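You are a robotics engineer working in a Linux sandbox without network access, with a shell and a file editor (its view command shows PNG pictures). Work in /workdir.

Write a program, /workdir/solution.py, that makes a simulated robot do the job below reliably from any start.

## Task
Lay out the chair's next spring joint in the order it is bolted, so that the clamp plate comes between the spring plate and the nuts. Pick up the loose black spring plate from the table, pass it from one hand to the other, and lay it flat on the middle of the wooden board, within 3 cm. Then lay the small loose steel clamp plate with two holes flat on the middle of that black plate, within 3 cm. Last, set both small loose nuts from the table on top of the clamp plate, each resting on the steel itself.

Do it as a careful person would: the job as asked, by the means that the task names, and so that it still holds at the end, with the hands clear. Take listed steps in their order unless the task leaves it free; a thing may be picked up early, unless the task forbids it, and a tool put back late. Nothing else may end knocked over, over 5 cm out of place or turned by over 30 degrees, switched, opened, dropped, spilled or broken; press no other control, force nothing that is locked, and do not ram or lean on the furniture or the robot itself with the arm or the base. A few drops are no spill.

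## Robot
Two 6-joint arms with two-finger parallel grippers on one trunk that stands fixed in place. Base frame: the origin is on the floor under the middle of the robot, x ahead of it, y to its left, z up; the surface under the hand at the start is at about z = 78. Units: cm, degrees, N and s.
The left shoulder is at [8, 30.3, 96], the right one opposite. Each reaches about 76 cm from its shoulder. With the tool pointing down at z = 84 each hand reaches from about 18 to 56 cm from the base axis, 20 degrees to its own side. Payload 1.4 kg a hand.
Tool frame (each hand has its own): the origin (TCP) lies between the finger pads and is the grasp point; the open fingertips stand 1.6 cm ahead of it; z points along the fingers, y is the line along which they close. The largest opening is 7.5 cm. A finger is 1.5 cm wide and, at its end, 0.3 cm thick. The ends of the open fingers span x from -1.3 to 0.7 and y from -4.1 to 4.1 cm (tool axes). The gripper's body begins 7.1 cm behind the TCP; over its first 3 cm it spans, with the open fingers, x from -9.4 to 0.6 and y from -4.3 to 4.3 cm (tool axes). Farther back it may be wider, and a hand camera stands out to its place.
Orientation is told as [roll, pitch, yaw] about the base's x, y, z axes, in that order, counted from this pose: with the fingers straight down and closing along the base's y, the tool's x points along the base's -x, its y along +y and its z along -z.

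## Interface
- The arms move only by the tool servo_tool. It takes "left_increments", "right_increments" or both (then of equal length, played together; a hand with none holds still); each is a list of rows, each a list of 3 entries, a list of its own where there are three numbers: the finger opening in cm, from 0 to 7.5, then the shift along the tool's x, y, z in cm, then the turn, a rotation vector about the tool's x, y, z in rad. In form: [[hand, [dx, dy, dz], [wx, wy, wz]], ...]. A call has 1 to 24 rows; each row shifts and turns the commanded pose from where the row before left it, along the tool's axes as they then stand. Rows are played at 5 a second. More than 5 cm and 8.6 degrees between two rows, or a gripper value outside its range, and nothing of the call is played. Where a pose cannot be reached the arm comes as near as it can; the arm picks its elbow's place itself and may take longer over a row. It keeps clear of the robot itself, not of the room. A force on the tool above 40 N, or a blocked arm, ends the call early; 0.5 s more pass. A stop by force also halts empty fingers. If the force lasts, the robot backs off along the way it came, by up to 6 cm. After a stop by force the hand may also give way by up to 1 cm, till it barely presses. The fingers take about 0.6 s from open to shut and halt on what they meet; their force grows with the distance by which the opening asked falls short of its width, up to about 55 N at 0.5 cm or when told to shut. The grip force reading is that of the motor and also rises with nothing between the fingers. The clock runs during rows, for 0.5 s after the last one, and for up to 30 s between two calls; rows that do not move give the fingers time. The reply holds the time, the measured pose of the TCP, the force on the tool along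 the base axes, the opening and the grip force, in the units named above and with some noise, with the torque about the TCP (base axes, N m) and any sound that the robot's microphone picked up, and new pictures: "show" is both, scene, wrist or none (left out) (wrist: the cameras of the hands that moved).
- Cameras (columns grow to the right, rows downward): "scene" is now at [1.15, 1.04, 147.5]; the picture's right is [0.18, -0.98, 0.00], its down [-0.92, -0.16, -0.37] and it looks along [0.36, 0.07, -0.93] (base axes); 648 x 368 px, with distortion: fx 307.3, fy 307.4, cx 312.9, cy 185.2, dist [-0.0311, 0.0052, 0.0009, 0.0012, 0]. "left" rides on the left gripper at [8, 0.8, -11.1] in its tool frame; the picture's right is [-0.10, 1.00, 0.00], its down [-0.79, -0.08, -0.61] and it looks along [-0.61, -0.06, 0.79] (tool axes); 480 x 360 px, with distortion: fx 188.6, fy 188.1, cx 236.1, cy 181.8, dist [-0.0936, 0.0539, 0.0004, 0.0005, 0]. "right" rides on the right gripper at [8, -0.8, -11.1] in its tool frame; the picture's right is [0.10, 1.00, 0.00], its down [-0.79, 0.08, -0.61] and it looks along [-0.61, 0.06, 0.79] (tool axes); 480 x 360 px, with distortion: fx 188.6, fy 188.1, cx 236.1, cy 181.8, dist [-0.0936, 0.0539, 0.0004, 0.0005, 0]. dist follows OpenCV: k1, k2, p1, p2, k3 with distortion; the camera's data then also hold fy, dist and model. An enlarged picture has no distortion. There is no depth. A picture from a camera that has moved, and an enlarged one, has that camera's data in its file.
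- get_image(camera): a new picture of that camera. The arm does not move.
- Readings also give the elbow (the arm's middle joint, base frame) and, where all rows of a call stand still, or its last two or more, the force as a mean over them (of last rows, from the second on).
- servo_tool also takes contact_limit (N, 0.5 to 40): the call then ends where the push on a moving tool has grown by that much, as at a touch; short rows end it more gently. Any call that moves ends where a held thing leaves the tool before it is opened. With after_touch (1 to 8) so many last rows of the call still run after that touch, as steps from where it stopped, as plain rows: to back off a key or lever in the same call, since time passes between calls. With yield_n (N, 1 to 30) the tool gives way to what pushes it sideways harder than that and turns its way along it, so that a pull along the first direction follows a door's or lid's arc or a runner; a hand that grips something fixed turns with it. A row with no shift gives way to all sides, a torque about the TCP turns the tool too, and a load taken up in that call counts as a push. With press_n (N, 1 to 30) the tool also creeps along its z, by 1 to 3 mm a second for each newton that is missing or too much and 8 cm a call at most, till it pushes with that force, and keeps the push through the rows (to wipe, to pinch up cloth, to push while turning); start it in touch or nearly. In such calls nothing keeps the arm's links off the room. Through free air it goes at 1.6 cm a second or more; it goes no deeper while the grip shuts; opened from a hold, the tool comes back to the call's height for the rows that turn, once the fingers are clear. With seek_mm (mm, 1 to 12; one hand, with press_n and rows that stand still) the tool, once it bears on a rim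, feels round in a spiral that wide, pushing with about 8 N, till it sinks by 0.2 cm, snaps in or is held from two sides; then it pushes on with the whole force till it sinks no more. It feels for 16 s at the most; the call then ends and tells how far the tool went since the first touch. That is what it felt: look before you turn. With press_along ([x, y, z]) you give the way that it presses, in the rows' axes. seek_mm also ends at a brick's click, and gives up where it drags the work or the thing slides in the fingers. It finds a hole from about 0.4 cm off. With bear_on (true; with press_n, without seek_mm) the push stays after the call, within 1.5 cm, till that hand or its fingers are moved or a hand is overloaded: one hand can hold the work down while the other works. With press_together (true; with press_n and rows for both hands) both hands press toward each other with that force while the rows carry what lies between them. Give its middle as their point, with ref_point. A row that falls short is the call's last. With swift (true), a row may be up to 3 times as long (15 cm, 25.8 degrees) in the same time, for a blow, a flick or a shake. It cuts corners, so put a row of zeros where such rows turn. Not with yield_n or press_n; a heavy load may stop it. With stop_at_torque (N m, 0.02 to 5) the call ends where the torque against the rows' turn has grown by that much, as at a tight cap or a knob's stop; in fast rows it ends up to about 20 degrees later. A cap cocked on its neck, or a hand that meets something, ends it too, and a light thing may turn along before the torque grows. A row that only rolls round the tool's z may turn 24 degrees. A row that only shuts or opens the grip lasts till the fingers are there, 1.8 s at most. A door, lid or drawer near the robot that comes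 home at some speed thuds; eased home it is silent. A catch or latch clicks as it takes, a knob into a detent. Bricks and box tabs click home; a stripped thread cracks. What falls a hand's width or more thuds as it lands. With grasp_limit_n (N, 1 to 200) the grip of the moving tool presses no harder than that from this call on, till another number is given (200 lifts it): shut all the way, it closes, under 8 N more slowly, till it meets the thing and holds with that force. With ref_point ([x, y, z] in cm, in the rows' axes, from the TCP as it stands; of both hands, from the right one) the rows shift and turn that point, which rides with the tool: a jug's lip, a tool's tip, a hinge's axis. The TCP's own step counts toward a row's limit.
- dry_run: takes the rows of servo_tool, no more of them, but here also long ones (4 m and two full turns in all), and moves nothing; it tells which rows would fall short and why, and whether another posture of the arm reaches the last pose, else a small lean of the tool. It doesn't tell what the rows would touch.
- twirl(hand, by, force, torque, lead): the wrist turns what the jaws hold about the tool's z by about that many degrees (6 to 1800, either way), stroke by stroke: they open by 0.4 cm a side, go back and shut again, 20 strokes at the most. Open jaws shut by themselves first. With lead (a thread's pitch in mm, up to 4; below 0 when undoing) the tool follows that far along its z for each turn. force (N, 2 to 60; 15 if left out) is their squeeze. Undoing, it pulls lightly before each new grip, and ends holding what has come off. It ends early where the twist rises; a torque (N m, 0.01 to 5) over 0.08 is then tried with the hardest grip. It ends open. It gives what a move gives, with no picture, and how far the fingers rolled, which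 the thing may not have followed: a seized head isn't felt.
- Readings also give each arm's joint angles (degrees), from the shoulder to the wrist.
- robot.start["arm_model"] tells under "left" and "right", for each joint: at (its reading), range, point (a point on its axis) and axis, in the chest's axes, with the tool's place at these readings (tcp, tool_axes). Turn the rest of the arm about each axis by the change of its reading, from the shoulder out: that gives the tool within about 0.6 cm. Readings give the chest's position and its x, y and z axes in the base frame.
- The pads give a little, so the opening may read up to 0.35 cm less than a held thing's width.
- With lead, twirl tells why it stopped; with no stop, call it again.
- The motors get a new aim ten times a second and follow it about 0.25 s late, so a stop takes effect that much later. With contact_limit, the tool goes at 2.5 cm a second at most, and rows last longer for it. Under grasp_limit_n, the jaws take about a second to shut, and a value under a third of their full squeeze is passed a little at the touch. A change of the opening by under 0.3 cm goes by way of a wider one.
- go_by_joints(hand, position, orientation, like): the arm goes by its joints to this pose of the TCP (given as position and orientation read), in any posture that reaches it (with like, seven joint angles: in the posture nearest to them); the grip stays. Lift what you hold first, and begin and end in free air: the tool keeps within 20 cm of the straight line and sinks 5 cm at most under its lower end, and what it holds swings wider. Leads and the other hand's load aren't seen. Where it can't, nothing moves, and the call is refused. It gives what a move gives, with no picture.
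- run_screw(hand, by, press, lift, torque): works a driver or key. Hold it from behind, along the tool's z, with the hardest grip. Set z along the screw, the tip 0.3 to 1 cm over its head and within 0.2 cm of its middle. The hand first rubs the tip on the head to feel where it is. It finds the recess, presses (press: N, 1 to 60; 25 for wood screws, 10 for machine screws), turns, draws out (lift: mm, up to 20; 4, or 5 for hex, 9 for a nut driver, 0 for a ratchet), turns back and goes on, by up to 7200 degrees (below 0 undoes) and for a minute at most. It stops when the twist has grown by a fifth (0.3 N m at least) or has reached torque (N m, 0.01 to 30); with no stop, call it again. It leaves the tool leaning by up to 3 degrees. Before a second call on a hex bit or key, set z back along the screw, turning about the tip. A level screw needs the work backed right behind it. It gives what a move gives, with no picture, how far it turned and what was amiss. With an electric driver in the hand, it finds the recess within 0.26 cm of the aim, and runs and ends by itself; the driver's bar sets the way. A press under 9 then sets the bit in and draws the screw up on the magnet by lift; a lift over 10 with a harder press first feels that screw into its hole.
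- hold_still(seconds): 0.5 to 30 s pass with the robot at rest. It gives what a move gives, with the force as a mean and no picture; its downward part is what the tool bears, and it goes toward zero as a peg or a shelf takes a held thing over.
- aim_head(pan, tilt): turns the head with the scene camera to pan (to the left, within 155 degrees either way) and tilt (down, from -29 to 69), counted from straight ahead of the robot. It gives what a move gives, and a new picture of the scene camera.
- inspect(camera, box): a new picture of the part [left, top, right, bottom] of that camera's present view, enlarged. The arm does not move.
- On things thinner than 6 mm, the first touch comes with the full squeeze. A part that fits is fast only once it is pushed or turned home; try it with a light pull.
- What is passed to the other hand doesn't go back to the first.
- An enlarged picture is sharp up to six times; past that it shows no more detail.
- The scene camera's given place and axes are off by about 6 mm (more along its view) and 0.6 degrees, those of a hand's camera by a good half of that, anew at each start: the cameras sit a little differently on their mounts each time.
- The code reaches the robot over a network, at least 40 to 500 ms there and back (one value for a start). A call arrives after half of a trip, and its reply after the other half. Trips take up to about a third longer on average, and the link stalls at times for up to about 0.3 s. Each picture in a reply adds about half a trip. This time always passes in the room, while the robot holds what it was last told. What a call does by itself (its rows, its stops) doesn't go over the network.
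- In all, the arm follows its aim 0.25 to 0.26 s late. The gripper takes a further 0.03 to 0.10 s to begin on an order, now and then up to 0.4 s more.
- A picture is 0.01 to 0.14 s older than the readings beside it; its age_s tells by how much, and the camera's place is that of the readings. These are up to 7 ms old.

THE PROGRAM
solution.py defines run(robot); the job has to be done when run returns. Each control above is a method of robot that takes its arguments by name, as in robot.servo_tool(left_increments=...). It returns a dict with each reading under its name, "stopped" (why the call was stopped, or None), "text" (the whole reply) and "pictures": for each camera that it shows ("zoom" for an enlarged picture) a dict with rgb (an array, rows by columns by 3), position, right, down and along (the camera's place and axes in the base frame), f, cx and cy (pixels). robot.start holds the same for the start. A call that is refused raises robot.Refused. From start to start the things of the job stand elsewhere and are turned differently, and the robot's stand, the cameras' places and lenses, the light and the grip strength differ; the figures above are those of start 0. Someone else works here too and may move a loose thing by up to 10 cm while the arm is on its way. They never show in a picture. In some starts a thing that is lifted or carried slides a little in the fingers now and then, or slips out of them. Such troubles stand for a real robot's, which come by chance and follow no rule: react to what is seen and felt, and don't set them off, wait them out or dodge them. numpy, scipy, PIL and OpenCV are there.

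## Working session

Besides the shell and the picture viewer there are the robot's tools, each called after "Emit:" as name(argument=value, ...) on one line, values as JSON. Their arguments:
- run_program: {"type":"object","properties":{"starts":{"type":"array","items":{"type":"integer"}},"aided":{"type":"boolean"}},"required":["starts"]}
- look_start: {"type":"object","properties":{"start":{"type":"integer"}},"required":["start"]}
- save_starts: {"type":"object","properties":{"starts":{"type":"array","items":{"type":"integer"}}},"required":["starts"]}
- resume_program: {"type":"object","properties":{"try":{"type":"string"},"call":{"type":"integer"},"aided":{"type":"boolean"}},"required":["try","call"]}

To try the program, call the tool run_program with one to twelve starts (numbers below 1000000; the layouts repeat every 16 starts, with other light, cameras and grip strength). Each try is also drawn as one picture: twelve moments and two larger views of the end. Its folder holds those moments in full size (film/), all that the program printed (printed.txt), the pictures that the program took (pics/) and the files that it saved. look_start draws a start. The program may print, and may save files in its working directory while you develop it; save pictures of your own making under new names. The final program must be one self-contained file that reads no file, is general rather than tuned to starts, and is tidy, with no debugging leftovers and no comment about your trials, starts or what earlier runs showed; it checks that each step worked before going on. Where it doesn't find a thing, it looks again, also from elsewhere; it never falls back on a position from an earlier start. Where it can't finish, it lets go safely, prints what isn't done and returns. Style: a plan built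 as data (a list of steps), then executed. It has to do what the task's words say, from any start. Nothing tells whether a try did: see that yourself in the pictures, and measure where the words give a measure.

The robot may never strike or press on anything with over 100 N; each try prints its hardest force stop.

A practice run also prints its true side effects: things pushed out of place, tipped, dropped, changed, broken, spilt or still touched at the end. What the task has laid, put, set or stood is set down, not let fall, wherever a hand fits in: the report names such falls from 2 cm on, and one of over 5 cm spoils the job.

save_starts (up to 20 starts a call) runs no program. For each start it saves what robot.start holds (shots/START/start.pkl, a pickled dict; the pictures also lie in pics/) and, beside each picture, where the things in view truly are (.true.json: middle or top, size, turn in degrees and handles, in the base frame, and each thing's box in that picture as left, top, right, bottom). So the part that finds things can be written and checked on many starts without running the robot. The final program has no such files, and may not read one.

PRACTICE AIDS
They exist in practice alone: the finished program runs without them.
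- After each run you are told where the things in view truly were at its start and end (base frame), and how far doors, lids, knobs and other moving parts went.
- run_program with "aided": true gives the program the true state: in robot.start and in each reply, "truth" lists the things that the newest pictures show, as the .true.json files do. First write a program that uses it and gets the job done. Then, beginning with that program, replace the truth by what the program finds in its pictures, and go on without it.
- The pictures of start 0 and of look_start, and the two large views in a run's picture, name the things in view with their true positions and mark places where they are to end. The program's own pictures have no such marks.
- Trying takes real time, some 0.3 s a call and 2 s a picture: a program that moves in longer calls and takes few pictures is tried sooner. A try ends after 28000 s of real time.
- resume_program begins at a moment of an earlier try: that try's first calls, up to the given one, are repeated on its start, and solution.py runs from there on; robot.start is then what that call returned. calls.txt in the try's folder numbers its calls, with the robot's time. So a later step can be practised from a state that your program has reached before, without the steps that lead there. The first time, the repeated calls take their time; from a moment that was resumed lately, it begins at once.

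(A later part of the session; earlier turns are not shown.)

```bash
cd /workdir && sed -n 1,470p dev/main.py
```

```text
"""Lay out a chair's spring joint: board, spring plate, clamp plate, two nuts.

The scene camera maps the table and finds the parts.  The arms' readings are too
coarse for parts this small, so each hand finds its own pose by matching the
grain of the table, as its camera sees it, against that map.

Lengths are in cm, angles in degrees, and poses are 4 x 4 matrices in the base frame.
"""
from contextlib import suppress
from dataclasses import dataclass, replace
from itertools import product

import cv2
import numpy as np
from scipy import ndimage
from scipy.optimize import least_squares
from scipy.spatial.transform import Rotation


@dataclass(frozen=True)
class Kind:
    """A kind of thing.  Its own x runs along its length; it is gripped across its width."""
    name: str
    length: float
    width: float
    height: float


BOARD = Kind("board", 20.0, 12.0, 1.8)
SPRING = Kind("spring plate", 12.3, 5.9, 0.6)
CLAMP = Kind("clamp plate", 5.8, 2.4, 0.4)
NUT = Kind("nut", 1.27, 1.1, 0.56)


@dataclass(frozen=True)
class Step:
    """Done once `count` things of kind `part` lie on `onto`, `within` cm of its middle."""
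    title: str
    part: Kind
    onto: Kind
    within: float
    count: int = 1
    pass_over: bool = False


PLAN = [
    Step("pass the spring plate over and lay it on the board", SPRING, BOARD, 2.0, pass_over=True),
    Step("lay the clamp plate on the spring plate", CLAMP, SPRING, 2.0),
    Step("set the first nut on the clamp plate", NUT, CLAMP, 2.6),
    Step("set the second nut on the clamp plate", NUT, CLAMP, 2.6, count=2),
]
ATTEMPTS = 7

TABLE_Z = 78.0
CARRY_Z = TABLE_Z + 4.7      # fingertips just clear of the finished stack
UP = np.array([0.0, 0.0, 1.0])
SIDE = {"left": 1, "right": -1}
PLATE_LEAN = 40              # two hands leaning apart this far fit on the spring plate together
PLATE_HOLD = 4.5             # and each holds it this far from its middle
NUT_SPACING = 2.2


class Setback(Exception):
    """A move or a check failed; the step begins again with a fresh look."""


class Moved(Setback):
    """A thing is no longer where it was last seen."""


# ---------------------------------------------------------------- geometry

def pose_of(axes, position):
    pose = np.eye(4)
    pose[:3, :3], pose[:3, 3] = axes, position
    return pose


def frame(position=(0, 0, 0), yaw=0.0, lean=0.0):
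    """A pose heading along `yaw`; a hand with `lean` points its fingers that far forward."""
    return pose_of(Rotation.from_euler("yz", [-lean, yaw], degrees=True).as_matrix(), position)


def shifted(pose, by):
    return pose_of(pose[:3, :3], pose[:3, 3] + by)


def apply(pose, points):
    return np.asarray(points, float) @ pose[:3, :3].T + pose[:3, 3]


def turn_matrix(vector):
    return Rotation.from_rotvec(vector).as_matrix()


def turn_vector(matrix):
    return Rotation.from_matrix(matrix).as_rotvec()


def yaw_of(pose):
    return np.degrees(np.arctan2(pose[1, 0], pose[0, 0]))


def wrap(angle, period=360):
    return (angle + period / 2) % period - period / 2


def heading(yaw):
    return np.array([np.cos(np.radians(yaw)), np.sin(np.radians(yaw)), 0.0])


@dataclass(eq=False)
class Thing:
    kind: Kind
    pose: np.ndarray

    @property
    def middle(self):
        return self.pose[:3, 3]

    @property
    def foot(self):
        return self.middle - UP * self.kind.height / 2

    @property
    def top(self):
        return self.middle + UP * self.kind.height / 2

    def gap(self, points):
        """How far points lie outside its edge as seen from above; negative inside."""
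        local = apply(frame(yaw=-yaw_of(self.pose)), np.asarray(points) - self.middle)
        return np.max(np.abs(local[..., :2]) - [self.kind.length / 2, self.kind.width / 2], axis=-1)


def corners(kind):
    """The corners in the thing's own frame, those of the top face first."""
    if kind is NUT:
        chamfer = [heading(angle) * kind.width * 0.48 + UP * kind.height / 2 for angle in range(0, 360, 30)]
        return np.array(chamfer + [heading(angle) * kind.length / 2 + UP * z * kind.height
                                   for z in (0.35, -0.35) for angle in range(0, 360, 60)])
    signs = [[x, y, z] for z in (1, -1) for x, y in ((1, 1), (-1, 1), (-1, -1), (1, -1))]
    return np.multiply(signs, [kind.length, kind.width, kind.height]) / 2


# ---------------------------------------------------------------- pictures

@dataclass(frozen=True)
class Grid:
    """A raster on a level plane: columns run along x and rows along y."""
    x: float
    y: float
    columns: int
    rows: int
    cell: float = 0.1

    def point(self, column, row, z):
        return np.array([self.x + column * self.cell, self.y + row * self.cell, z])


TABLE_GRID = Grid(0.0, -80.0, 900, 1600)


class View:
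    """An enlarged, and thus undistorted, picture with the pose of its camera."""

    def __init__(self, picture):
        self.rgb = np.asarray(picture["rgb"], np.float32)
        self.lens = np.array([[picture["f"], 0, picture["cx"]], [0, picture["f"], picture["cy"]], [0, 0, 1]])
        axes = np.column_stack([picture["right"], picture["down"], picture["along"]])
        self.pose = pose_of(Rotation.from_matrix(axes).as_matrix(), picture["position"])

    def project(self, points):
        seen = apply(np.linalg.inv(self.pose), points) @ self.lens.T
        return seen[..., :2] / np.maximum(seen[..., 2:], 0.5)

    def shows(self, pixels, margin=3):
        return np.all((pixels > margin) & (pixels < np.array(self.rgb.shape[1::-1]) - 1 - margin), axis=-1)

    def pixels_per_cm(self, point):
        return self.lens[0, 0] / np.linalg.norm(point - self.pose[:3, 3])

    def from_above(self, grid, z):
        """The picture redrawn on the level plane at height z; black where it shows nothing."""
        plane = np.column_stack([[grid.cell, 0, 0], [0, grid.cell, 0], grid.point(0, 0, z) - self.pose[:3, 3]])
        warp = self.lens @ self.pose[:3, :3].T @ plane
        image = cv2.warpPerspective(self.rgb, warp, (grid.columns, grid.rows),
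                                    flags=cv2.INTER_LINEAR | cv2.WARP_INVERSE_MAP)
        rows, columns = np.ogrid[:grid.rows, :grid.columns]
        image[warp[2, 0] * columns + warp[2, 1] * rows + warp[2, 2] <= 0] = 0
        return image


def blur(image, sigma):
    return cv2.GaussianBlur(image, (0, 0), sigma)


def sample(image, pixels):
    return ndimage.map_coordinates(image, [pixels[..., 1], pixels[..., 0]], order=1, mode="nearest")


def peak_offset(before, at, after):
    return 0.5 * (after - before) / np.maximum(2 * at - before - after, 1e-9)


def warmth(rgb):
    """High for wood, middling for the table's cover and about zero for steel, in light or shade."""
    return (rgb[..., 0] - rgb[..., 2]) / (rgb.sum(axis=-1) + 10)


def contrast(rgb, kind, foot_z):
    """An image in which a thing of this kind stands above what it lies on, by roughly one."""
    if kind is BOARD:
        return warmth(rgb) / 0.1
    if kind is SPRING:
        return -rgb[..., 0] / 70
    if foot_z > TABLE_Z + BOARD.height + SPRING.height / 2:
        return rgb[..., 2] / 50
    return -warmth(rgb) / 0.1


# ---------------------------------------------------------------- finding plates and board

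def visible_shape(kind):
    """The clamp plate's sides mirror what it lies on, so only its top face stands out."""
    return corners(kind)[:4] if kind is CLAMP else corners(kind)


def outline(view, shape, pose, per_edge=16):
    """Points along the outline of a convex shape (own frame), and their outward normals (picture)."""
    pixels = view.project(apply(pose, shape))
    hull = cv2.convexHull(pixels.astype(np.float32), returnPoints=False).ravel()
    points, normals = [], []
    for a, b in zip(hull, np.roll(hull, -1)):
        along = pixels[b] - pixels[a]
        length = np.linalg.norm(along)
        count = int(np.clip(length / 3, 1, per_edge))
        for t in (np.arange(count) + 1) / (count + 1):
            points.append(shape[a] + t * (shape[b] - shape[a]))
            normals.append(np.array([along[1], -along[0]]) / max(length, 1e-6))
    return np.array(points), np.array(normals)


def nearest_edges(image, pixels, normals, reach):
    """For each pixel, how far along its normal the image falls most steeply, and if that is an edge."""
    steps = np.arange(-reach - 2, reach + 3)
    profile = sample(image, pixels[:, None] + steps[:, None] * normals[:, None])
    fall = profile[:, :-2] - profile[:, 2:]
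    best = 1 + np.argmax(fall[:, 1:-1], axis=1)
    before, at, after = (fall[np.arange(len(best)), best + k] for k in (-1, 0, 1))
    return steps[best + 1] + np.clip(peak_offset(before, at, after), -1, 1), (at > 0.12) & (at >= np.maximum(before, after))


LYING = (3, 3, 1e-3, 1e-3, 1e-3, 20)          # how far a fit may shift along and turn about x, y, z
LEVEL = (3, 3, 3, 1e-3, 1e-3, 20)
IN_THE_AIR = (3, 3, 3, 10, 20, 10)


def fit_outline(view, thing, reach, freedom=LYING):
    """The thing fitted to its outline in the picture, or None if the picture doesn't show it there."""
    image = blur(contrast(view.rgb, thing.kind, thing.foot[2]), 0.8)
    shape, start, change = visible_shape(thing.kind), thing.pose, np.zeros(6)
    scale = view.pixels_per_cm(thing.middle)

    def changed(x):
        x = x * freedom
        return pose_of(turn_matrix(np.radians(x[3:])) @ start[:3, :3], start[:3, 3] + x[:3])

    for share in (1, 0.6, 0.3, 0.15, 0):
        points, normals = outline(view, shape, changed(change))
        pixels = view.project(apply(changed(change), points))
        offsets, found = nearest_edges(image, pixels, normals, max(2, int(share * reach * scale)))
        found &= view.shows(pixels)
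        edges = pixels + offsets[:, None] * normals

        def misfit(x):
            return np.r_[np.sum((view.project(apply(changed(x), points)) - edges) * normals, axis=1) * found, x]

        change = least_squares(misfit, change, loss="cauchy", f_scale=max(0.7, share * reach * scale / 3)).x
    found &= np.abs(misfit(change)[:-6]) < 1.5
    on_end, on_side = (np.isclose(np.abs(points[:, k]), shape[0, k]) for k in (0, 1))
    support = min(found[on_end & ~on_side].mean(), found[on_side & ~on_end].mean())
    return Thing(thing.kind, changed(change)) if support > 0.3 else None


def find_box(views, kind, foot_z):
    """The board or plate that lies at this height, told by its colour, size and shape, or None."""
    heights = visible_shape(kind)[:, 2]
    grid, z, candidates = TABLE_GRID, foot_z + kind.height / 2, []
    area = kind.length * kind.width / grid.cell ** 2
    for view in views:
        rgb = view.from_above(grid, z + heights.mean())
        seen = ndimage.binary_erosion(rgb.any(axis=2), iterations=2)
        image = blur(contrast(rgb, kind, foot_z), 1.0)
        for level in np.linspace(*np.percentile(image[seen], [0.1, 99.9]), 26)[1:-1]:
            mask = cv2.morphologyEx(np.uint8((image > level) & seen), cv2.MORPH_OPEN, np.ones((5, 5)))
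            for contour in cv2.findContours(mask, cv2.RETR_LIST, cv2.CHAIN_APPROX_SIMPLE)[0]:
                filled = -cv2.contourArea(contour, oriented=True)
                if not 0.6 * area < filled < 1.6 * area:
                    continue
                centre, (a, b), angle = cv2.minAreaRect(contour)
                middle, yaw = grid.point(*centre, z), angle + (90 if b > a else 0)
                sight = apply(frame(yaw=-yaw), view.pose[:3, 3] - middle)
                expected = np.array([kind.length, kind.width]) + np.ptp(heights) * np.abs(sight[:2]) / sight[2]
                size = (np.array([max(a, b), min(a, b)]) + 1) * grid.cell
                flaw = np.abs(size / expected - 1).sum() + 1 - filled / (a * b)
                if flaw < 0.3:
                    candidates.append((flaw, view, Thing(kind, frame(middle, yaw))))
    for _, view, thing in sorted(candidates, key=lambda candidate: candidate[0])[:6]:
        thing = fit_outline(view, thing, 0.4)
        if thing:
            return thing
    return None


# ---------------------------------------------------------------- finding nuts

def edge_directions(rgb):
    """Each pixel's edge normal as a complex number at twice its angle, near unit size on clear edges."""
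    smooth = blur(np.log(rgb + 25), 0.7)
    gx, gy = (cv2.Sobel(smooth, cv2.CV_32F, *order, scale=1 / 8) for order in ((1, 0), (0, 1)))
    slope = gx + 1j * gy
    return np.sum(slope ** 2, axis=2) / (np.sum(np.abs(slope) ** 2, axis=2) + 3 * 0.025 ** 2)


def edge_match(directions, pixels, normals):
    """How well the picture's edges follow the given ones, from -1 to 1."""
    wanted = (normals[:, 0] - 1j * normals[:, 1]) ** 2
    return np.mean((sample(directions, pixels) * wanted).real, axis=-1)


def rim(view, middle, radius):
    """Pixels and normals of a circle on a nut's top face."""
    ring = np.array([heading(angle) for angle in range(0, 360, 15)])
    pixels = view.project(middle + UP * NUT.height / 2 + radius * ring)
    along = np.roll(pixels, -1, axis=0) - np.roll(pixels, 1, axis=0)
    return pixels, along[:, ::-1] * [1, -1] / np.linalg.norm(along, axis=1, keepdims=True)


def match_nut(view, directions, middle, reach):
    """The best match for a nut within reach of a place: (score, nut)."""
    steps = np.arange(-reach, reach + 0.01, 0.03)
    places = middle + np.array([[x, y, 0] for x in steps for y in steps])
    slide = (view.project(places) - view.project(middle))[:, None]
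    pixels, normals = rim(view, middle, 0.29)
    bore = edge_match(directions, pixels + slide, normals)
    best = (-1.0, None)
    for yaw in range(0, 60, 5):
        pose = frame(middle, yaw)
        points, normals = outline(view, corners(NUT), pose)
        flats = edge_match(directions, view.project(apply(pose, points)) + slide, normals)
        score = np.sqrt(np.maximum(flats, 0) * np.maximum(bore, 0))
        if score.max() > best[0]:
            best = (score.max(), Thing(NUT, frame(places[np.argmax(score)], yaw)))
    return best


def peaks(image, apart, count):
    """The highest local maxima of an image as (value, column, row)."""
    rows, columns = np.nonzero((image == ndimage.maximum_filter(image, 2 * apart + 1)) & (image > 0))
    return sorted(zip(image[rows, columns], columns, rows), reverse=True)[:count]


def ring_shapes(view, directions, support):
    """Places on a thing's top where edges run round in two rings, as on a nut."""
    grid = Grid(*(support.middle[:2] - 12), 240, 240)
    z = support.top[2] + NUT.height / 2
    columns, rows = np.meshgrid(range(grid.columns), range(grid.rows))
    places = np.moveaxis(grid.point(columns, rows, np.full(rows.shape, z)), 0, -1)
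    inside, middle = support.gap(places) < 0, places[120, 120]
    slide = (view.project(places[inside]) - view.project(middle))[:, None]
    score = np.float64(inside)
    for radius in (0.29, 0.55):
        pixels, normals = rim(view, middle, radius)
        score[inside] *= np.maximum(edge_match(directions, pixels + slide, normals), 0)
    return [places[row, column] for value, column, row in peaks(score, 5, 4) if value > 0.1]


def grey_specks(views):
    """Places on the table where something small and grey lies, the plainest first."""
    specks, z = [], TABLE_Z + NUT.height * 0.75
    disc = cv2.getStructuringElement(cv2.MORPH_ELLIPSE, (19, 19))
    for view in views:
        rgb = view.from_above(TABLE_GRID, z)
        warm = blur(warmth(rgb), 1.0)
        dent = cv2.morphologyEx(warm, cv2.MORPH_BLACKHAT, disc) * (rgb.mean(axis=2) > 50)
        roundness = blur(dent, 3.0)
        roundness -= np.max([np.roll(roundness, np.rint(12 * heading(angle)[:2]).astype(int), (0, 1))
                             for angle in range(0, 360, 20)], axis=0) * 0.7
        specks += [(value, TABLE_GRID.point(column, row, TABLE_Z + NUT.height / 2))
                   for value, column, row in peaks(roundness, 8, 8)]
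    return sorted(specks, key=lambda speck: -speck[0])


# ---------------------------------------------------------------- finding a hand

def grain(rgb):
    """The fine texture of the table's cover in a top view, and where the bare cover shows."""
    light, warm = rgb.mean(axis=2), warmth(rgb)
    likely = (light > 45) & (warm > 0.03)
    usual = np.median(warm[likely]) if likely.any() else 1
    bare = np.float32(ndimage.binary_erosion((np.abs(warm - usual) < 0.085) & (light > 35), iterations=2))

    def mean(image, sigma):
        return blur(image * bare, sigma) / (blur(bare, sigma) + 1e-4)

    light = np.log(light + 5)
    detail = mean(light, 1.2) - mean(light, 4)
    return detail / np.sqrt(mean(detail ** 2, 4) + 1e-6) * bare, bare


class TableMap:
    """The table's grain as the scene camera sees it."""
    PATCH = 16

    def __init__(self, views):
        textures, masks = zip(*(grain(view.from_above(TABLE_GRID, TABLE_Z)) for view in views))
        self.texture = sum(textures) / np.maximum(sum(masks), 1)
        self.bare = sum(masks) > 0

    def bare_spot(self, near, radius):
        """The place closest to `near` with only bare table for that radius around it."""
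        room = ndimage.distance_transform_edt(self.bare) * TABLE_GRID.cell
        rows, columns = np.nonzero(room[::5, ::5] >= min(radius, 0.8 * room.max()))
        spots = TABLE_GRID.point(5 * columns, 5 * rows, np.full(len(rows), TABLE_Z)).T
        return spots[np.argmin(np.linalg.norm(spots - near, axis=1))]

    def matches(self, view, reach):
        """Pixels of the view, and the places on the table whose grain they show."""
        size, half, cell = 400, self.PATCH, TABLE_GRID.cell
        centre = (view.pose[:2, 3] + 12 * view.pose[:2, 2] - [TABLE_GRID.x, TABLE_GRID.y]) / cell
        left, top = np.int64(centre) - size // 2
        grid = Grid(*TABLE_GRID.point(left, top, 0)[:2], size, size)
        texture, bare = grain(view.from_above(grid, TABLE_Z))
        pixels, places = [], []
        for row in range(half, size - half, half):
            for column in range(half, size - half, half):
                patch = np.s_[row - half:row + half + 1, column - half:column + half + 1]
                point = grid.point(column, row, TABLE_Z)
                sight = view.pose[:3, 3] - point
                y, x, span = top + row - half - reach, left + column - half - reach, 2 * (half + reach) + 1
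                around = self.texture[y:y + span, x:x + span]
                if bare[patch].mean() < 0.75 or sight[2] < 0.2 * np.linalg.norm(sight) or around.shape != (span, span):
                    continue
                score = cv2.matchTemplate(around, texture[patch], cv2.TM_CCORR) / texture[patch].size
                _, best, _, (u, v) = cv2.minMaxLoc(score)
                if best > 0.3 and 0 < u < 2 * reach and 0 < v < 2 * reach:
                    found = u + peak_offset(*score[v, u - 1:u + 2]), v + peak_offset(*score[v - 1:v + 2, u])
                    pixels.append(view.project(point))
                    places.append(grid.point(column + found[0] - reach, row + found[1] - reach, TABLE_Z))
        return np.array(pixels), np.array(places)

    def register(self, view):
        """Correct the pose of a hand camera's view; tells whether that worked."""
        guess = view.pose
        for nudge in (0, 0.7, -0.7, 1.4, -1.4):
            view.pose = shifted(guess, UP * nudge)
            if all(self.refine(view, guess, *stage) for stage in ((40, 0.25, 10), (10, 0.12, 14), (4, 0.12, 18))):
                return True
        view.pose = guess
        return False

    def refine(self, view, guess, reach, tolerance, needed):
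        pixels, places = self.matches(view, reach)
        if len(pixels) < needed:
            return False
        agree = cv2.findHomography(pixels, places[:, :2], cv2.RANSAC, tolerance, maxIters=5000)[1].ravel() > 0
        if agree.sum() < needed:
            return False

        def misfit(x):
```

```bash
cd /workdir && sed -n 470,960p dev/main.py
```

```text
        def misfit(x):
            view.pose = pose_of(turn_matrix(x[3:] * 0.05) @ guess[:3, :3], guess[:3, 3] + x[:3])
            return np.r_[(view.project(places[agree]) - pixels[agree]).ravel(), x]

        return np.median(np.abs(misfit(least_squares(misfit, np.zeros(6), loss="soft_l1").x))) < 2.5


def find_fingertips(view, opening):
    """The point midway between the fingertips in the camera's own frame, or None."""
    light = blur(view.rgb[..., 0], 0.8)
    rows, columns = light.shape
    level = (np.percentile(light, 3) + np.median(light[:rows // 2])) / 2
    labels = ndimage.label(ndimage.binary_opening(light < level))[0]
    sights = []
    for bottom in (labels[-3, :columns // 2], labels[-3, columns // 2:]):
        if not bottom.any():
            return None
        v, u = np.nonzero(labels == np.bincount(bottom[bottom > 0]).argmax())
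        tip = u[v <= v.min() + 0.006 * view.lens[0, 0]].mean(), v.min() - 0.5, 1
        sights.append(np.linalg.solve(view.lens, tip))
    return np.mean(sights, axis=0) * (opening + 0.37) / max(np.linalg.norm(sights[0] - sights[1]), 1e-6)


# ---------------------------------------------------------------- moving a hand

TOOL_FROM_TIPS = pose_of(np.diag([-1, 1, -1]), [0.55, 0, 1.55])
TIPS_FROM_TOOL = np.linalg.inv(TOOL_FROM_TIPS)
FREE, CARRY, CAREFUL, TOUCH = (3.0, 7.0), (1.5, 4.0), (0.6, 2.0), (0.25, 1.0)      # cm and degrees a row


class Hand:
    """One arm.  Its poses are those of the fingertips' leading corner, midway between the fingers."""

    def __init__(self, robot, name):
        self.robot, self.name, self.side = robot, name, SIDE[name]
        self.model = robot.start["arm_model"][name]
        self.chest = pose_of(np.transpose(robot.start["chest axes"]), robot.start["chest position"])
        self.shoulder = apply(self.chest, self.model["point"][0])
        self.twist, self.offset = np.eye(3), np.zeros(3)      # the true pose less the read one
        self.lag = np.zeros(3)                                # what joint friction holds back
        self.opening = 7.5
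        self.note(robot.start)
        self.aim = self.read
        self.mount = np.linalg.inv(self.read) @ View(robot.start["pictures"][name]).pose
        self.knows_its_fingers = False

    def note(self, reply):
        axes = Rotation.from_euler("xyz", reply[self.name + "_orientation"], degrees=True).as_matrix()
        self.read = pose_of(axes @ TOOL_FROM_TIPS[:3, :3], reply[self.name + "_position"]) @ TIPS_FROM_TOOL
        self.width = reply[self.name + "_gripper_width"]

    @property
    def pose(self):
        return pose_of(self.twist @ self.read[:3, :3], self.read[:3, 3] + self.offset)

    @property
    def position(self):
        return self.pose[:3, 3]

    def holds(self, kind):
        return self.opening < kind.width and -0.5 < self.width - kind.width < 0.3

    def play(self, rows):
        for first in range(0, len(rows), 24):
            reply = self.robot.servo_tool(**{self.name + "_increments": rows[first:first + 24]})
            self.note(reply)
            if reply["stopped"]:
                self.aim = self.read
                raise Setback(f"the {self.name} arm was stopped: {reply['stopped']}")

    def go(self, target, pace=FREE, trimmed=False):
        """Move the fingertips straight to a pose.  Trimmed moves make up for the last one's shortfall."""
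        if not trimmed:
            self.lag = np.zeros(3)
        start = self.aim
        self.aim = pose_of(self.twist.T @ target[:3, :3], target[:3, 3] - self.offset + self.lag)
        way, turn = self.aim[:3, 3] - start[:3, 3], turn_vector(start[:3, :3].T @ self.aim[:3, :3])
        count = 1 + int(max(np.linalg.norm(way) / pace[0], np.degrees(np.linalg.norm(turn)) / pace[1]))
        tools = [pose_of(start[:3, :3] @ turn_matrix(t * turn), start[:3, 3] + t * way) @ TOOL_FROM_TIPS
                 for t in np.r_[np.linspace(0, 1, count + 1), 1]]
        steps = [np.linalg.inv(a) @ b for a, b in zip(tools, tools[1:])]
        self.play([[self.opening, step[:3, 3].tolist(), turn_vector(step[:3, :3]).tolist()] for step in steps])
        self.lag = self.aim[:3, 3] - self.read[:3, 3]
        if np.linalg.norm(self.lag) > 2.5:
            self.aim = self.read
            raise Setback(f"the {self.name} arm fell short of its goal")
        self.lag = np.clip(self.lag, -0.8, 0.8)

    def set_opening(self, opening, stages=1):
        openings = np.linspace(self.width, opening, stages + 1)[1:].clip(0, 7.5).tolist() + [opening]
        self.opening = opening
        self.play([[value, [0, 0, 0], [0, 0, 0]] for value in openings])

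    def picture(self, box):
        return View(self.robot.inspect(camera=self.name, box=box)["pictures"]["zoom"])

    def look(self, table):
        """Take a picture and learn from it where the hand truly is."""
        view = self.picture([70, 0, 410, 255])
        view.pose = self.pose @ self.mount
        if not table.register(view):
            raise Setback(f"the {self.name} camera doesn't recognise the table")
        true = view.pose @ np.linalg.inv(self.mount)
        self.twist, self.offset = true[:3, :3] @ self.read[:3, :3].T, true[:3, 3] - self.read[:3, 3]
        return view

    def look_closely(self):
        view = self.picture([160, 70, 320, 190])
        view.pose = self.pose @ self.mount
        return view

    def measure_fingers(self):
        """Learn how the camera sits on its mount, from the open fingers seen against bare table."""
        tips = find_fingertips(self.picture([150, 75, 330, 210]), self.width)
        if tips is not None and np.linalg.norm(apply(self.mount, tips)) < 1.5:
            self.mount = shifted(self.mount, -apply(self.mount, tips))
            self.knows_its_fingers = True

    def forward(self, joints):
        """The fingertips' pose for these joint angles."""
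        model, total = self.model, self.chest
        for axis, point, angle in zip(model["axis"], model["point"], np.radians(joints - model["at"])):
            turn = turn_matrix(np.multiply(axis, angle))
            total = total @ pose_of(turn, point - turn @ point)
        return total @ pose_of(np.transpose(model["tool_axes"]), model["tcp"]) @ TIPS_FROM_TOOL

    def shortfall(self, target):
        """How far the arm stays from a pose if it keeps clear of its joint limits and of full stretch."""
        low, high = np.transpose(self.model["range"])
        margin = np.array([5, 5, -1, 5, 5, 5, 5])
        low, high = np.maximum(low + margin, [-180, -180, -1, 28, -180, 0, -180]), high - margin

        def miss(joints):
            pose = self.forward(joints)
            return np.r_[pose[:3, 3] - target[:3, 3], 20 * (pose[:3, :3] - target[:3, :3]).ravel()]

        return np.linalg.norm(least_squares(miss, [0, 30, 0, 100, 20, 90, 0], bounds=(low, high), max_nfev=25).fun)


# ---------------------------------------------------------------- looking over the table

@dataclass(frozen=True)
class Vantage:
    """Where the head looks, where the left hand waits (the right mirrors it), and what is searched."""
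    pan: float
    tilt: float
    park: tuple
    x_span: tuple
    y_spans: tuple


VANTAGES = [
    Vantage(0, 60, (24, 47, 94), (24, 66), ((-8, 46), (-30, 24), (-58, -4))),
    Vantage(6, 54, (18, 54, 96), (20, 76), ((12, 62), (-14, 36), (-40, 10), (-66, -16))),
    Vantage(-6, 66, (20, 40, 102), (20, 58), ((10, 50), (-14, 26), (-38, 2), (-62, -22))),
]
NUT_SCORE = 0.5


class Scene:
    """What the scene camera shows: the table's map, the loose parts and the stack so far."""

    def __init__(self, robot):
        self.robot, self.vantage, self.camera = robot, None, None
        self.height_error = None
        self.table, self.things, self.nuts = None, {}, []

    def enlarge(self, low, high):
        """An enlarged picture of the level area between two corners."""
        area = np.array([[x, y, low[2]] for x in (low[0], high[0]) for y in (low[1], high[1])])
        pixels = np.clip(self.camera.project(area), 0, self.camera.rgb.shape[1::-1])
        box = [int(value) for value in (*pixels.min(axis=0), *pixels.max(axis=0))]
        view = View(self.robot.inspect(camera="scene", box=box)["pictures"]["zoom"])
        view.pose[2, 3] -= self.height_error or 0
        return view

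    def survey(self, vantage, with_nuts):
        if vantage is not self.vantage:
            self.vantage = vantage
            self.camera = View(self.robot.aim_head(pan=vantage.pan, tilt=vantage.tilt)["pictures"]["scene"])
        near, far = vantage.x_span
        views = [self.enlarge((near, right, TABLE_Z), (far, left, TABLE_Z)) for right, left in vantage.y_spans]
        if self.height_error is None:
            self.gauge_height(views)
        self.table = TableMap(views)
        board = find_box(views, BOARD, TABLE_Z)
        self.things = {BOARD: board}
        close = [self.enlarge(board.top - [7, 11, 0], board.top + [7, 11, 0])] if board else []
        for kind in (SPRING, CLAMP):
            self.things[kind] = self.find_on_stack(close, kind) or find_box(views, kind, TABLE_Z)
        self.nuts = self.find_nuts(views, close) if with_nuts else []

    def gauge_height(self, views):
        """Correct the camera's height over the table by how large the board looks."""
        board = find_box(views, BOARD, TABLE_Z)
        whole = [view for view in views if board and view.shows(view.project(apply(board.pose, corners(BOARD)))).all()]
        heights = [fit.foot[2] for fit in (fit_outline(view, board, 0.3, LEVEL) for view in whole) if fit]
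        if heights:
            self.height_error = np.mean(heights) - TABLE_Z
            for view in views:
                view.pose[2, 3] -= self.height_error

    def flat_things(self):
        """The board and plates that were found, the uppermost first."""
        return sorted(filter(None, self.things.values()), key=lambda thing: -thing.top[2])

    def surface_z(self, point):
        return next((thing.top[2] for thing in self.flat_things() if thing.gap(point) < 0), TABLE_Z)

    def find_on_stack(self, views, kind):
        for support in self.flat_things():
            thing = find_box(views, kind, support.top[2])
            if thing and support.gap(thing.middle) < 0:
                return thing
        return None

    def find_nuts(self, views, close):
        """Up to two nuts, on the stack or on the table."""
        nuts, close = [], [(view, edge_directions(view.rgb)) for view in close]
        places = [place for view, directions in close for thing in self.flat_things()
                  for place in ring_shapes(view, directions, thing) if self.surface_z(place) == thing.top[2]]
        places += [place for _, place in grey_specks(views) if self.surface_z(place) == TABLE_Z]
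        for place in places:
            if len(nuts) == 2 or any(np.linalg.norm((nut.middle - place)[:2]) < 0.9 for nut in nuts):
                continue
            showing = [pair for pair in close if pair[0].shows(pair[0].project(place), 30)]
            if not showing and len(close) < 7:
                view = self.enlarge(place - [7, 11, 0], place + [7, 11, 0])
                showing = [(view, edge_directions(view.rgb))]
                close += showing
            score, nut = match_nut(*showing[0], place, 0.36) if showing else (0, None)
            if score > NUT_SCORE:
                nuts.append(nut)
        return nuts

    def all_of(self, kind):
        return self.nuts if kind is NUT else list(filter(None, [self.things.get(kind)]))

    def laid(self, step):
        """The step's parts that lie where it wants them."""
        base = self.things.get(step.onto)
        return [thing for thing in self.all_of(step.part)
                if base and abs(thing.foot[2] - base.top[2]) < 0.05 and base.gap(thing.middle) < -0.3
                and np.linalg.norm(thing.foot - base.top) < step.within]

    def loose(self, step):
        return [thing for thing in self.all_of(step.part) if thing not in self.laid(step)]

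    def done(self, step):
        return len(self.laid(step)) >= step.count


# ---------------------------------------------------------------- doing the steps

@dataclass(frozen=True)
class Grasp:
    """A hand leaning by `lean`, turned by `turn` against the part, `behind` cm short of its middle."""
    hand: Hand
    turn: float
    lean: float
    behind: float
    opening: float

    def at(self, foot, yaw):
        """The fingertips' pose with the part standing on `foot` and heading along `yaw`."""
        return frame(foot - self.behind * heading(yaw + self.turn), yaw + self.turn, self.lean)

    def on(self, thing):
        return self.at(thing.foot, yaw_of(thing.pose))


def at_height(pose, z):
    return shifted(pose, UP * (z - pose[2, 3]))


class Job:
    def __init__(self, robot):
        self.robot = robot
        self.hands = [Hand(robot, name) for name in SIDE]
        self.scene = Scene(robot)
        self.taker = None      # the hand that the spring plate has been passed to

    def execute(self, plan):
        """Work on the first step that isn't done until none is left; returns those that remain."""
        tried = dict.fromkeys(plan, 0)
        while True:
            remaining = self.take_stock(plan)
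            if not remaining or not self.can_begin(remaining[0]) or tried[remaining[0]] == ATTEMPTS:
                return remaining
            step = remaining[0]
            tried[step] += 1
            print(step.title)
            try:
                self.carry_out(step)
            except (Setback, self.robot.Refused) as setback:
                print("  setback:", setback)
                self.let_go()

    def can_begin(self, step):
        return bool(self.scene.things.get(step.onto) and self.scene.loose(step))

    def take_stock(self, plan):
        """With the hands out of the way, see which steps remain; looks from elsewhere if a part is missing."""
        for vantage in VANTAGES:
            for hand in self.hands:
                self.park(hand, vantage)
            self.scene.survey(vantage, with_nuts=True)
            first = next((k for k, step in enumerate(plan) if not self.scene.done(step)), len(plan))
            if first == len(plan) or self.can_begin(plan[first]):
                break
        return plan[first:]

    def carry_out(self, step):
        part = min(self.scene.loose(step), key=lambda thing: thing.middle[0])
        if not step.pass_over:
            grasp = self.pick(part, self.hands, step)
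        elif self.taker:
            grasp = self.pick(part, [self.taker], step)
        else:
            nearer = min(self.hands, key=lambda hand: np.linalg.norm(hand.shoulder - part.middle))
            grasp = self.pass_over(self.pick(part, [nearer], step))
        self.lay(grasp, step)

    def park(self, hand, vantage=VANTAGES[0]):
        place = frame(np.multiply(vantage.park, [1, hand.side, 1]), lean=10)
        if np.linalg.norm(hand.position - place[:3, 3]) > 2.5:
            self.rise(hand)
            hand.go(place)

    def rise(self, hand):
        if hand.position[2] < CARRY_Z - 0.7:
            hand.go(at_height(hand.pose, CARRY_Z), CAREFUL, trimmed=True)

    def let_go(self):
        """Set down whatever is still held, and lift the empty hands clear."""
        for hand in self.hands:
            held = next((kind for kind in (SPRING, CLAMP, NUT) if hand.holds(kind)), None)
            if held:
                with suppress(Setback):
                    hand.go(at_height(hand.pose, self.scene.surface_z(hand.position)), CAREFUL)
            with suppress(Setback):
                if hand.opening == 0:
                    hand.set_opening(min(hand.width + 1.2, 7.5), stages=3)
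                self.rise(hand)

    def awkwardness(self, hand, pose):
        """A cost for poses out of reach, or with the wrist out beyond the board, where the chair hangs over."""
        wrist = apply(pose, [5, 0, 25.5])
        return 10 * hand.shortfall(at_height(pose, CARRY_Z)) + 0.5 * max(0, wrist[0] - self.scene.things[BOARD].middle[0])

    def choose_grasp(self, part, hands, step):
        kind, others = part.kind, [thing for thing in self.scene.flat_things() + self.scene.nuts if thing is not part]
        if step.pass_over and not self.taker:
            styles = [(PLATE_LEAN, PLATE_HOLD, 0)]
        else:
            styles = [(30, 0.15, 0), (20, 0.25, 0.5), (40, 0.05, 1), (10, 0.4, 1.5), (47, 0, 3)]
        opening = min(kind.width + 1.6, 7.5)
        fingers = np.array([[x, side * (opening / 2 + y), 0] for x in (-0.8, 0, 0.8, 1.5) for y in (0, 0.6) for side in (1, -1)])
        options = []
        for hand, turn, (lean, behind, cost) in product(hands, range(0, 360, 60 if kind is NUT else 180), styles):
            grasp = Grasp(hand, turn, lean, behind, opening)
            pose = grasp.on(part)
            outward = pose[:3, 3] - hand.shoulder
            askew = abs(wrap(yaw_of(pose) - np.degrees(np.arctan2(outward[1], outward[0]))))
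            footprint = apply(frame(pose[:3, 3], yaw_of(pose)), fingers)
            room = min([thing.gap(footprint).min() for thing in others if thing.top[2] > part.foot[2] + 0.1] + [0.4])
            options.append((cost + askew / 60 + np.linalg.norm(outward) / 10 + 8 * (0.4 - room), grasp, pose))
        best, lowest = None, np.inf
        for cost, grasp, pose in sorted(options, key=lambda option: option[0]):
            if cost < lowest and (cost := cost + self.awkwardness(grasp.hand, pose)) < lowest:
                best, lowest = grasp, cost
        return best

    def sight(self, hand, thing):
        """Locate the hand, and the thing anew through its camera."""
        view = hand.look(self.scene.table)
        if thing.kind is NUT:
            view = hand.look_closely()
            score, seen = match_nut(view, edge_directions(view.rgb), thing.middle, 0.6)
            yaw = yaw_of(thing.pose) + wrap(yaw_of(seen.pose) - yaw_of(thing.pose), 60)
            seen = Thing(NUT, frame(seen.middle, yaw)) if score > 0.3 else None
        else:
            seen = fit_outline(view, thing, 0.5)
        if not seen:
            raise Moved(f"the {thing.kind.name} is not where it was")
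        return seen

    def come_down(self, hand, thing, goal, heights, press):
        """Lower the fingertips by stages onto goal(thing), looking and correcting at each stage."""
        for height in heights:
            thing = self.sight(hand, thing)
            hand.go(shifted(goal(thing), UP * height), CAREFUL, trimmed=True)
        thing = self.sight(hand, thing)
        for _ in range(3):
            if np.linalg.norm((hand.position - goal(thing)[:3, 3])[:2]) < 0.25:
                break
            hand.go(shifted(goal(thing), UP * heights[-1]), CAREFUL, trimmed=True)
        for _ in range(3):
            hand.go(shifted(goal(thing), -UP * press), TOUCH, trimmed=True)
            if hand.position[2] < goal(thing)[2, 3] + 0.12:
                break
        return thing

    def pick(self, part, hands, step):
        grasp = self.choose_grasp(part, hands, step)
        hand = grasp.hand
        self.learn_fingers(hand)
        hand.opening = grasp.opening
        hand.go(at_height(grasp.on(part), CARRY_Z + 1))
        self.come_down(hand, part, grasp.on, heights=(2.4, 1.2), press=0.15)
        hand.set_opening(0, stages=3)
        if not hand.holds(part.kind):
            raise Setback(f"the fingers closed to {hand.width} cm, not on the {part.kind.name}")
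        self.rise(hand)
        self.check_hold(hand, part.kind)
        return grasp

    def learn_fingers(self, hand):
        for radius in (9, 12):
            if not hand.knows_its_fingers:
                spot = self.scene.table.bare_spot(hand.shoulder + [38, 0, 0], radius)
                hand.opening = 7.5
                hand.go(frame(spot + [-5, 0, 6], lean=15))
                hand.measure_fingers()

    def check_hold(self, hand, kind):
        if not hand.holds(kind):
            raise Setback(f"the {kind.name} is no longer in the {hand.name} hand")

    def pass_over(self, grasp):
        """Hold the spring plate low over the board and take its free end with the other hand."""
        giver = grasp.hand
        taker = next(hand for hand in self.hands if hand is not giver)
        board = self.scene.things[BOARD]
        yaw = -90 * giver.side
        foot = np.array([min(board.middle[0], 47), board.middle[1], CARRY_Z])
        giver.go(grasp.at(foot, yaw - grasp.turn), CARRY)
        giver.look(self.scene.table)
        giver.go(grasp.at(foot, yaw - grasp.turn), CAREFUL, trimmed=True)
        self.check_hold(giver, SPRING)

        plate = Thing(SPRING, frame(foot + UP * SPRING.height / 2, yaw + 180))
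        hold = frame([-PLATE_HOLD, 0, -SPRING.height / 2 - 0.35], lean=PLATE_LEAN)
        self.learn_fingers(taker)
        taker.opening = 7.5
        taker.go(plate.pose @ shifted(hold, [-8, 0, 5]))
        taker.go(plate.pose @ shifted(hold, [-3, 0, 3.5]), CARRY)
        for stand_off in ([-1.5, 0, 2.0], [-0.7, 0, 1.2], [0, 0, 0]):
            plate = fit_outline(taker.look(self.scene.table), plate, 1.2, IN_THE_AIR)
            if not plate:
                raise Setback("the spring plate doesn't show where it is held out")
            taker.go(plate.pose @ shifted(hold, stand_off), CAREFUL, trimmed=True)
        taker.set_opening(0, stages=3)
        self.check_hold(taker, SPRING)
        giver.set_opening(7.5, stages=3)
        self.taker = taker
        giver.go(shifted(giver.pose, 2 * UP - 5 * heading(yaw)), CAREFUL, trimmed=True)
        self.park(giver)
        return Grasp(taker, 0, PLATE_LEAN, PLATE_HOLD, 7.5)

    def lay(self, grasp, step):
        hand, base = grasp.hand, self.scene.things[step.onto]
        grasp = min((replace(grasp, turn=turn) for turn in (0, 180)),
                    key=lambda option: self.awkwardness(hand, option.at(base.top, yaw_of(base.pose))))
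        along = 0.0
        if step.part is NUT:
            taken = [apply(np.linalg.inv(base.pose), nut.middle)[0] for nut in self.scene.laid(step)]
            along = taken[0] - np.copysign(NUT_SPACING, taken[0]) if taken else -heading(grasp.turn)[0] * NUT_SPACING / 2

        def goal(thing):
            return grasp.at(thing.top + along * thing.pose[:3, 0], yaw_of(thing.pose))

        hand.go(at_height(goal(base), CARRY_Z), CARRY)
        self.come_down(hand, base, goal, heights=(1.0,), press=0.1)
        self.check_hold(hand, step.part)
        hand.set_opening(min(step.part.width + 1.2, 7.5), stages=4)
        self.rise(hand)


def run(robot):
    for step in Job(robot).execute(PLAN):
        print("not done:", step.title)
```

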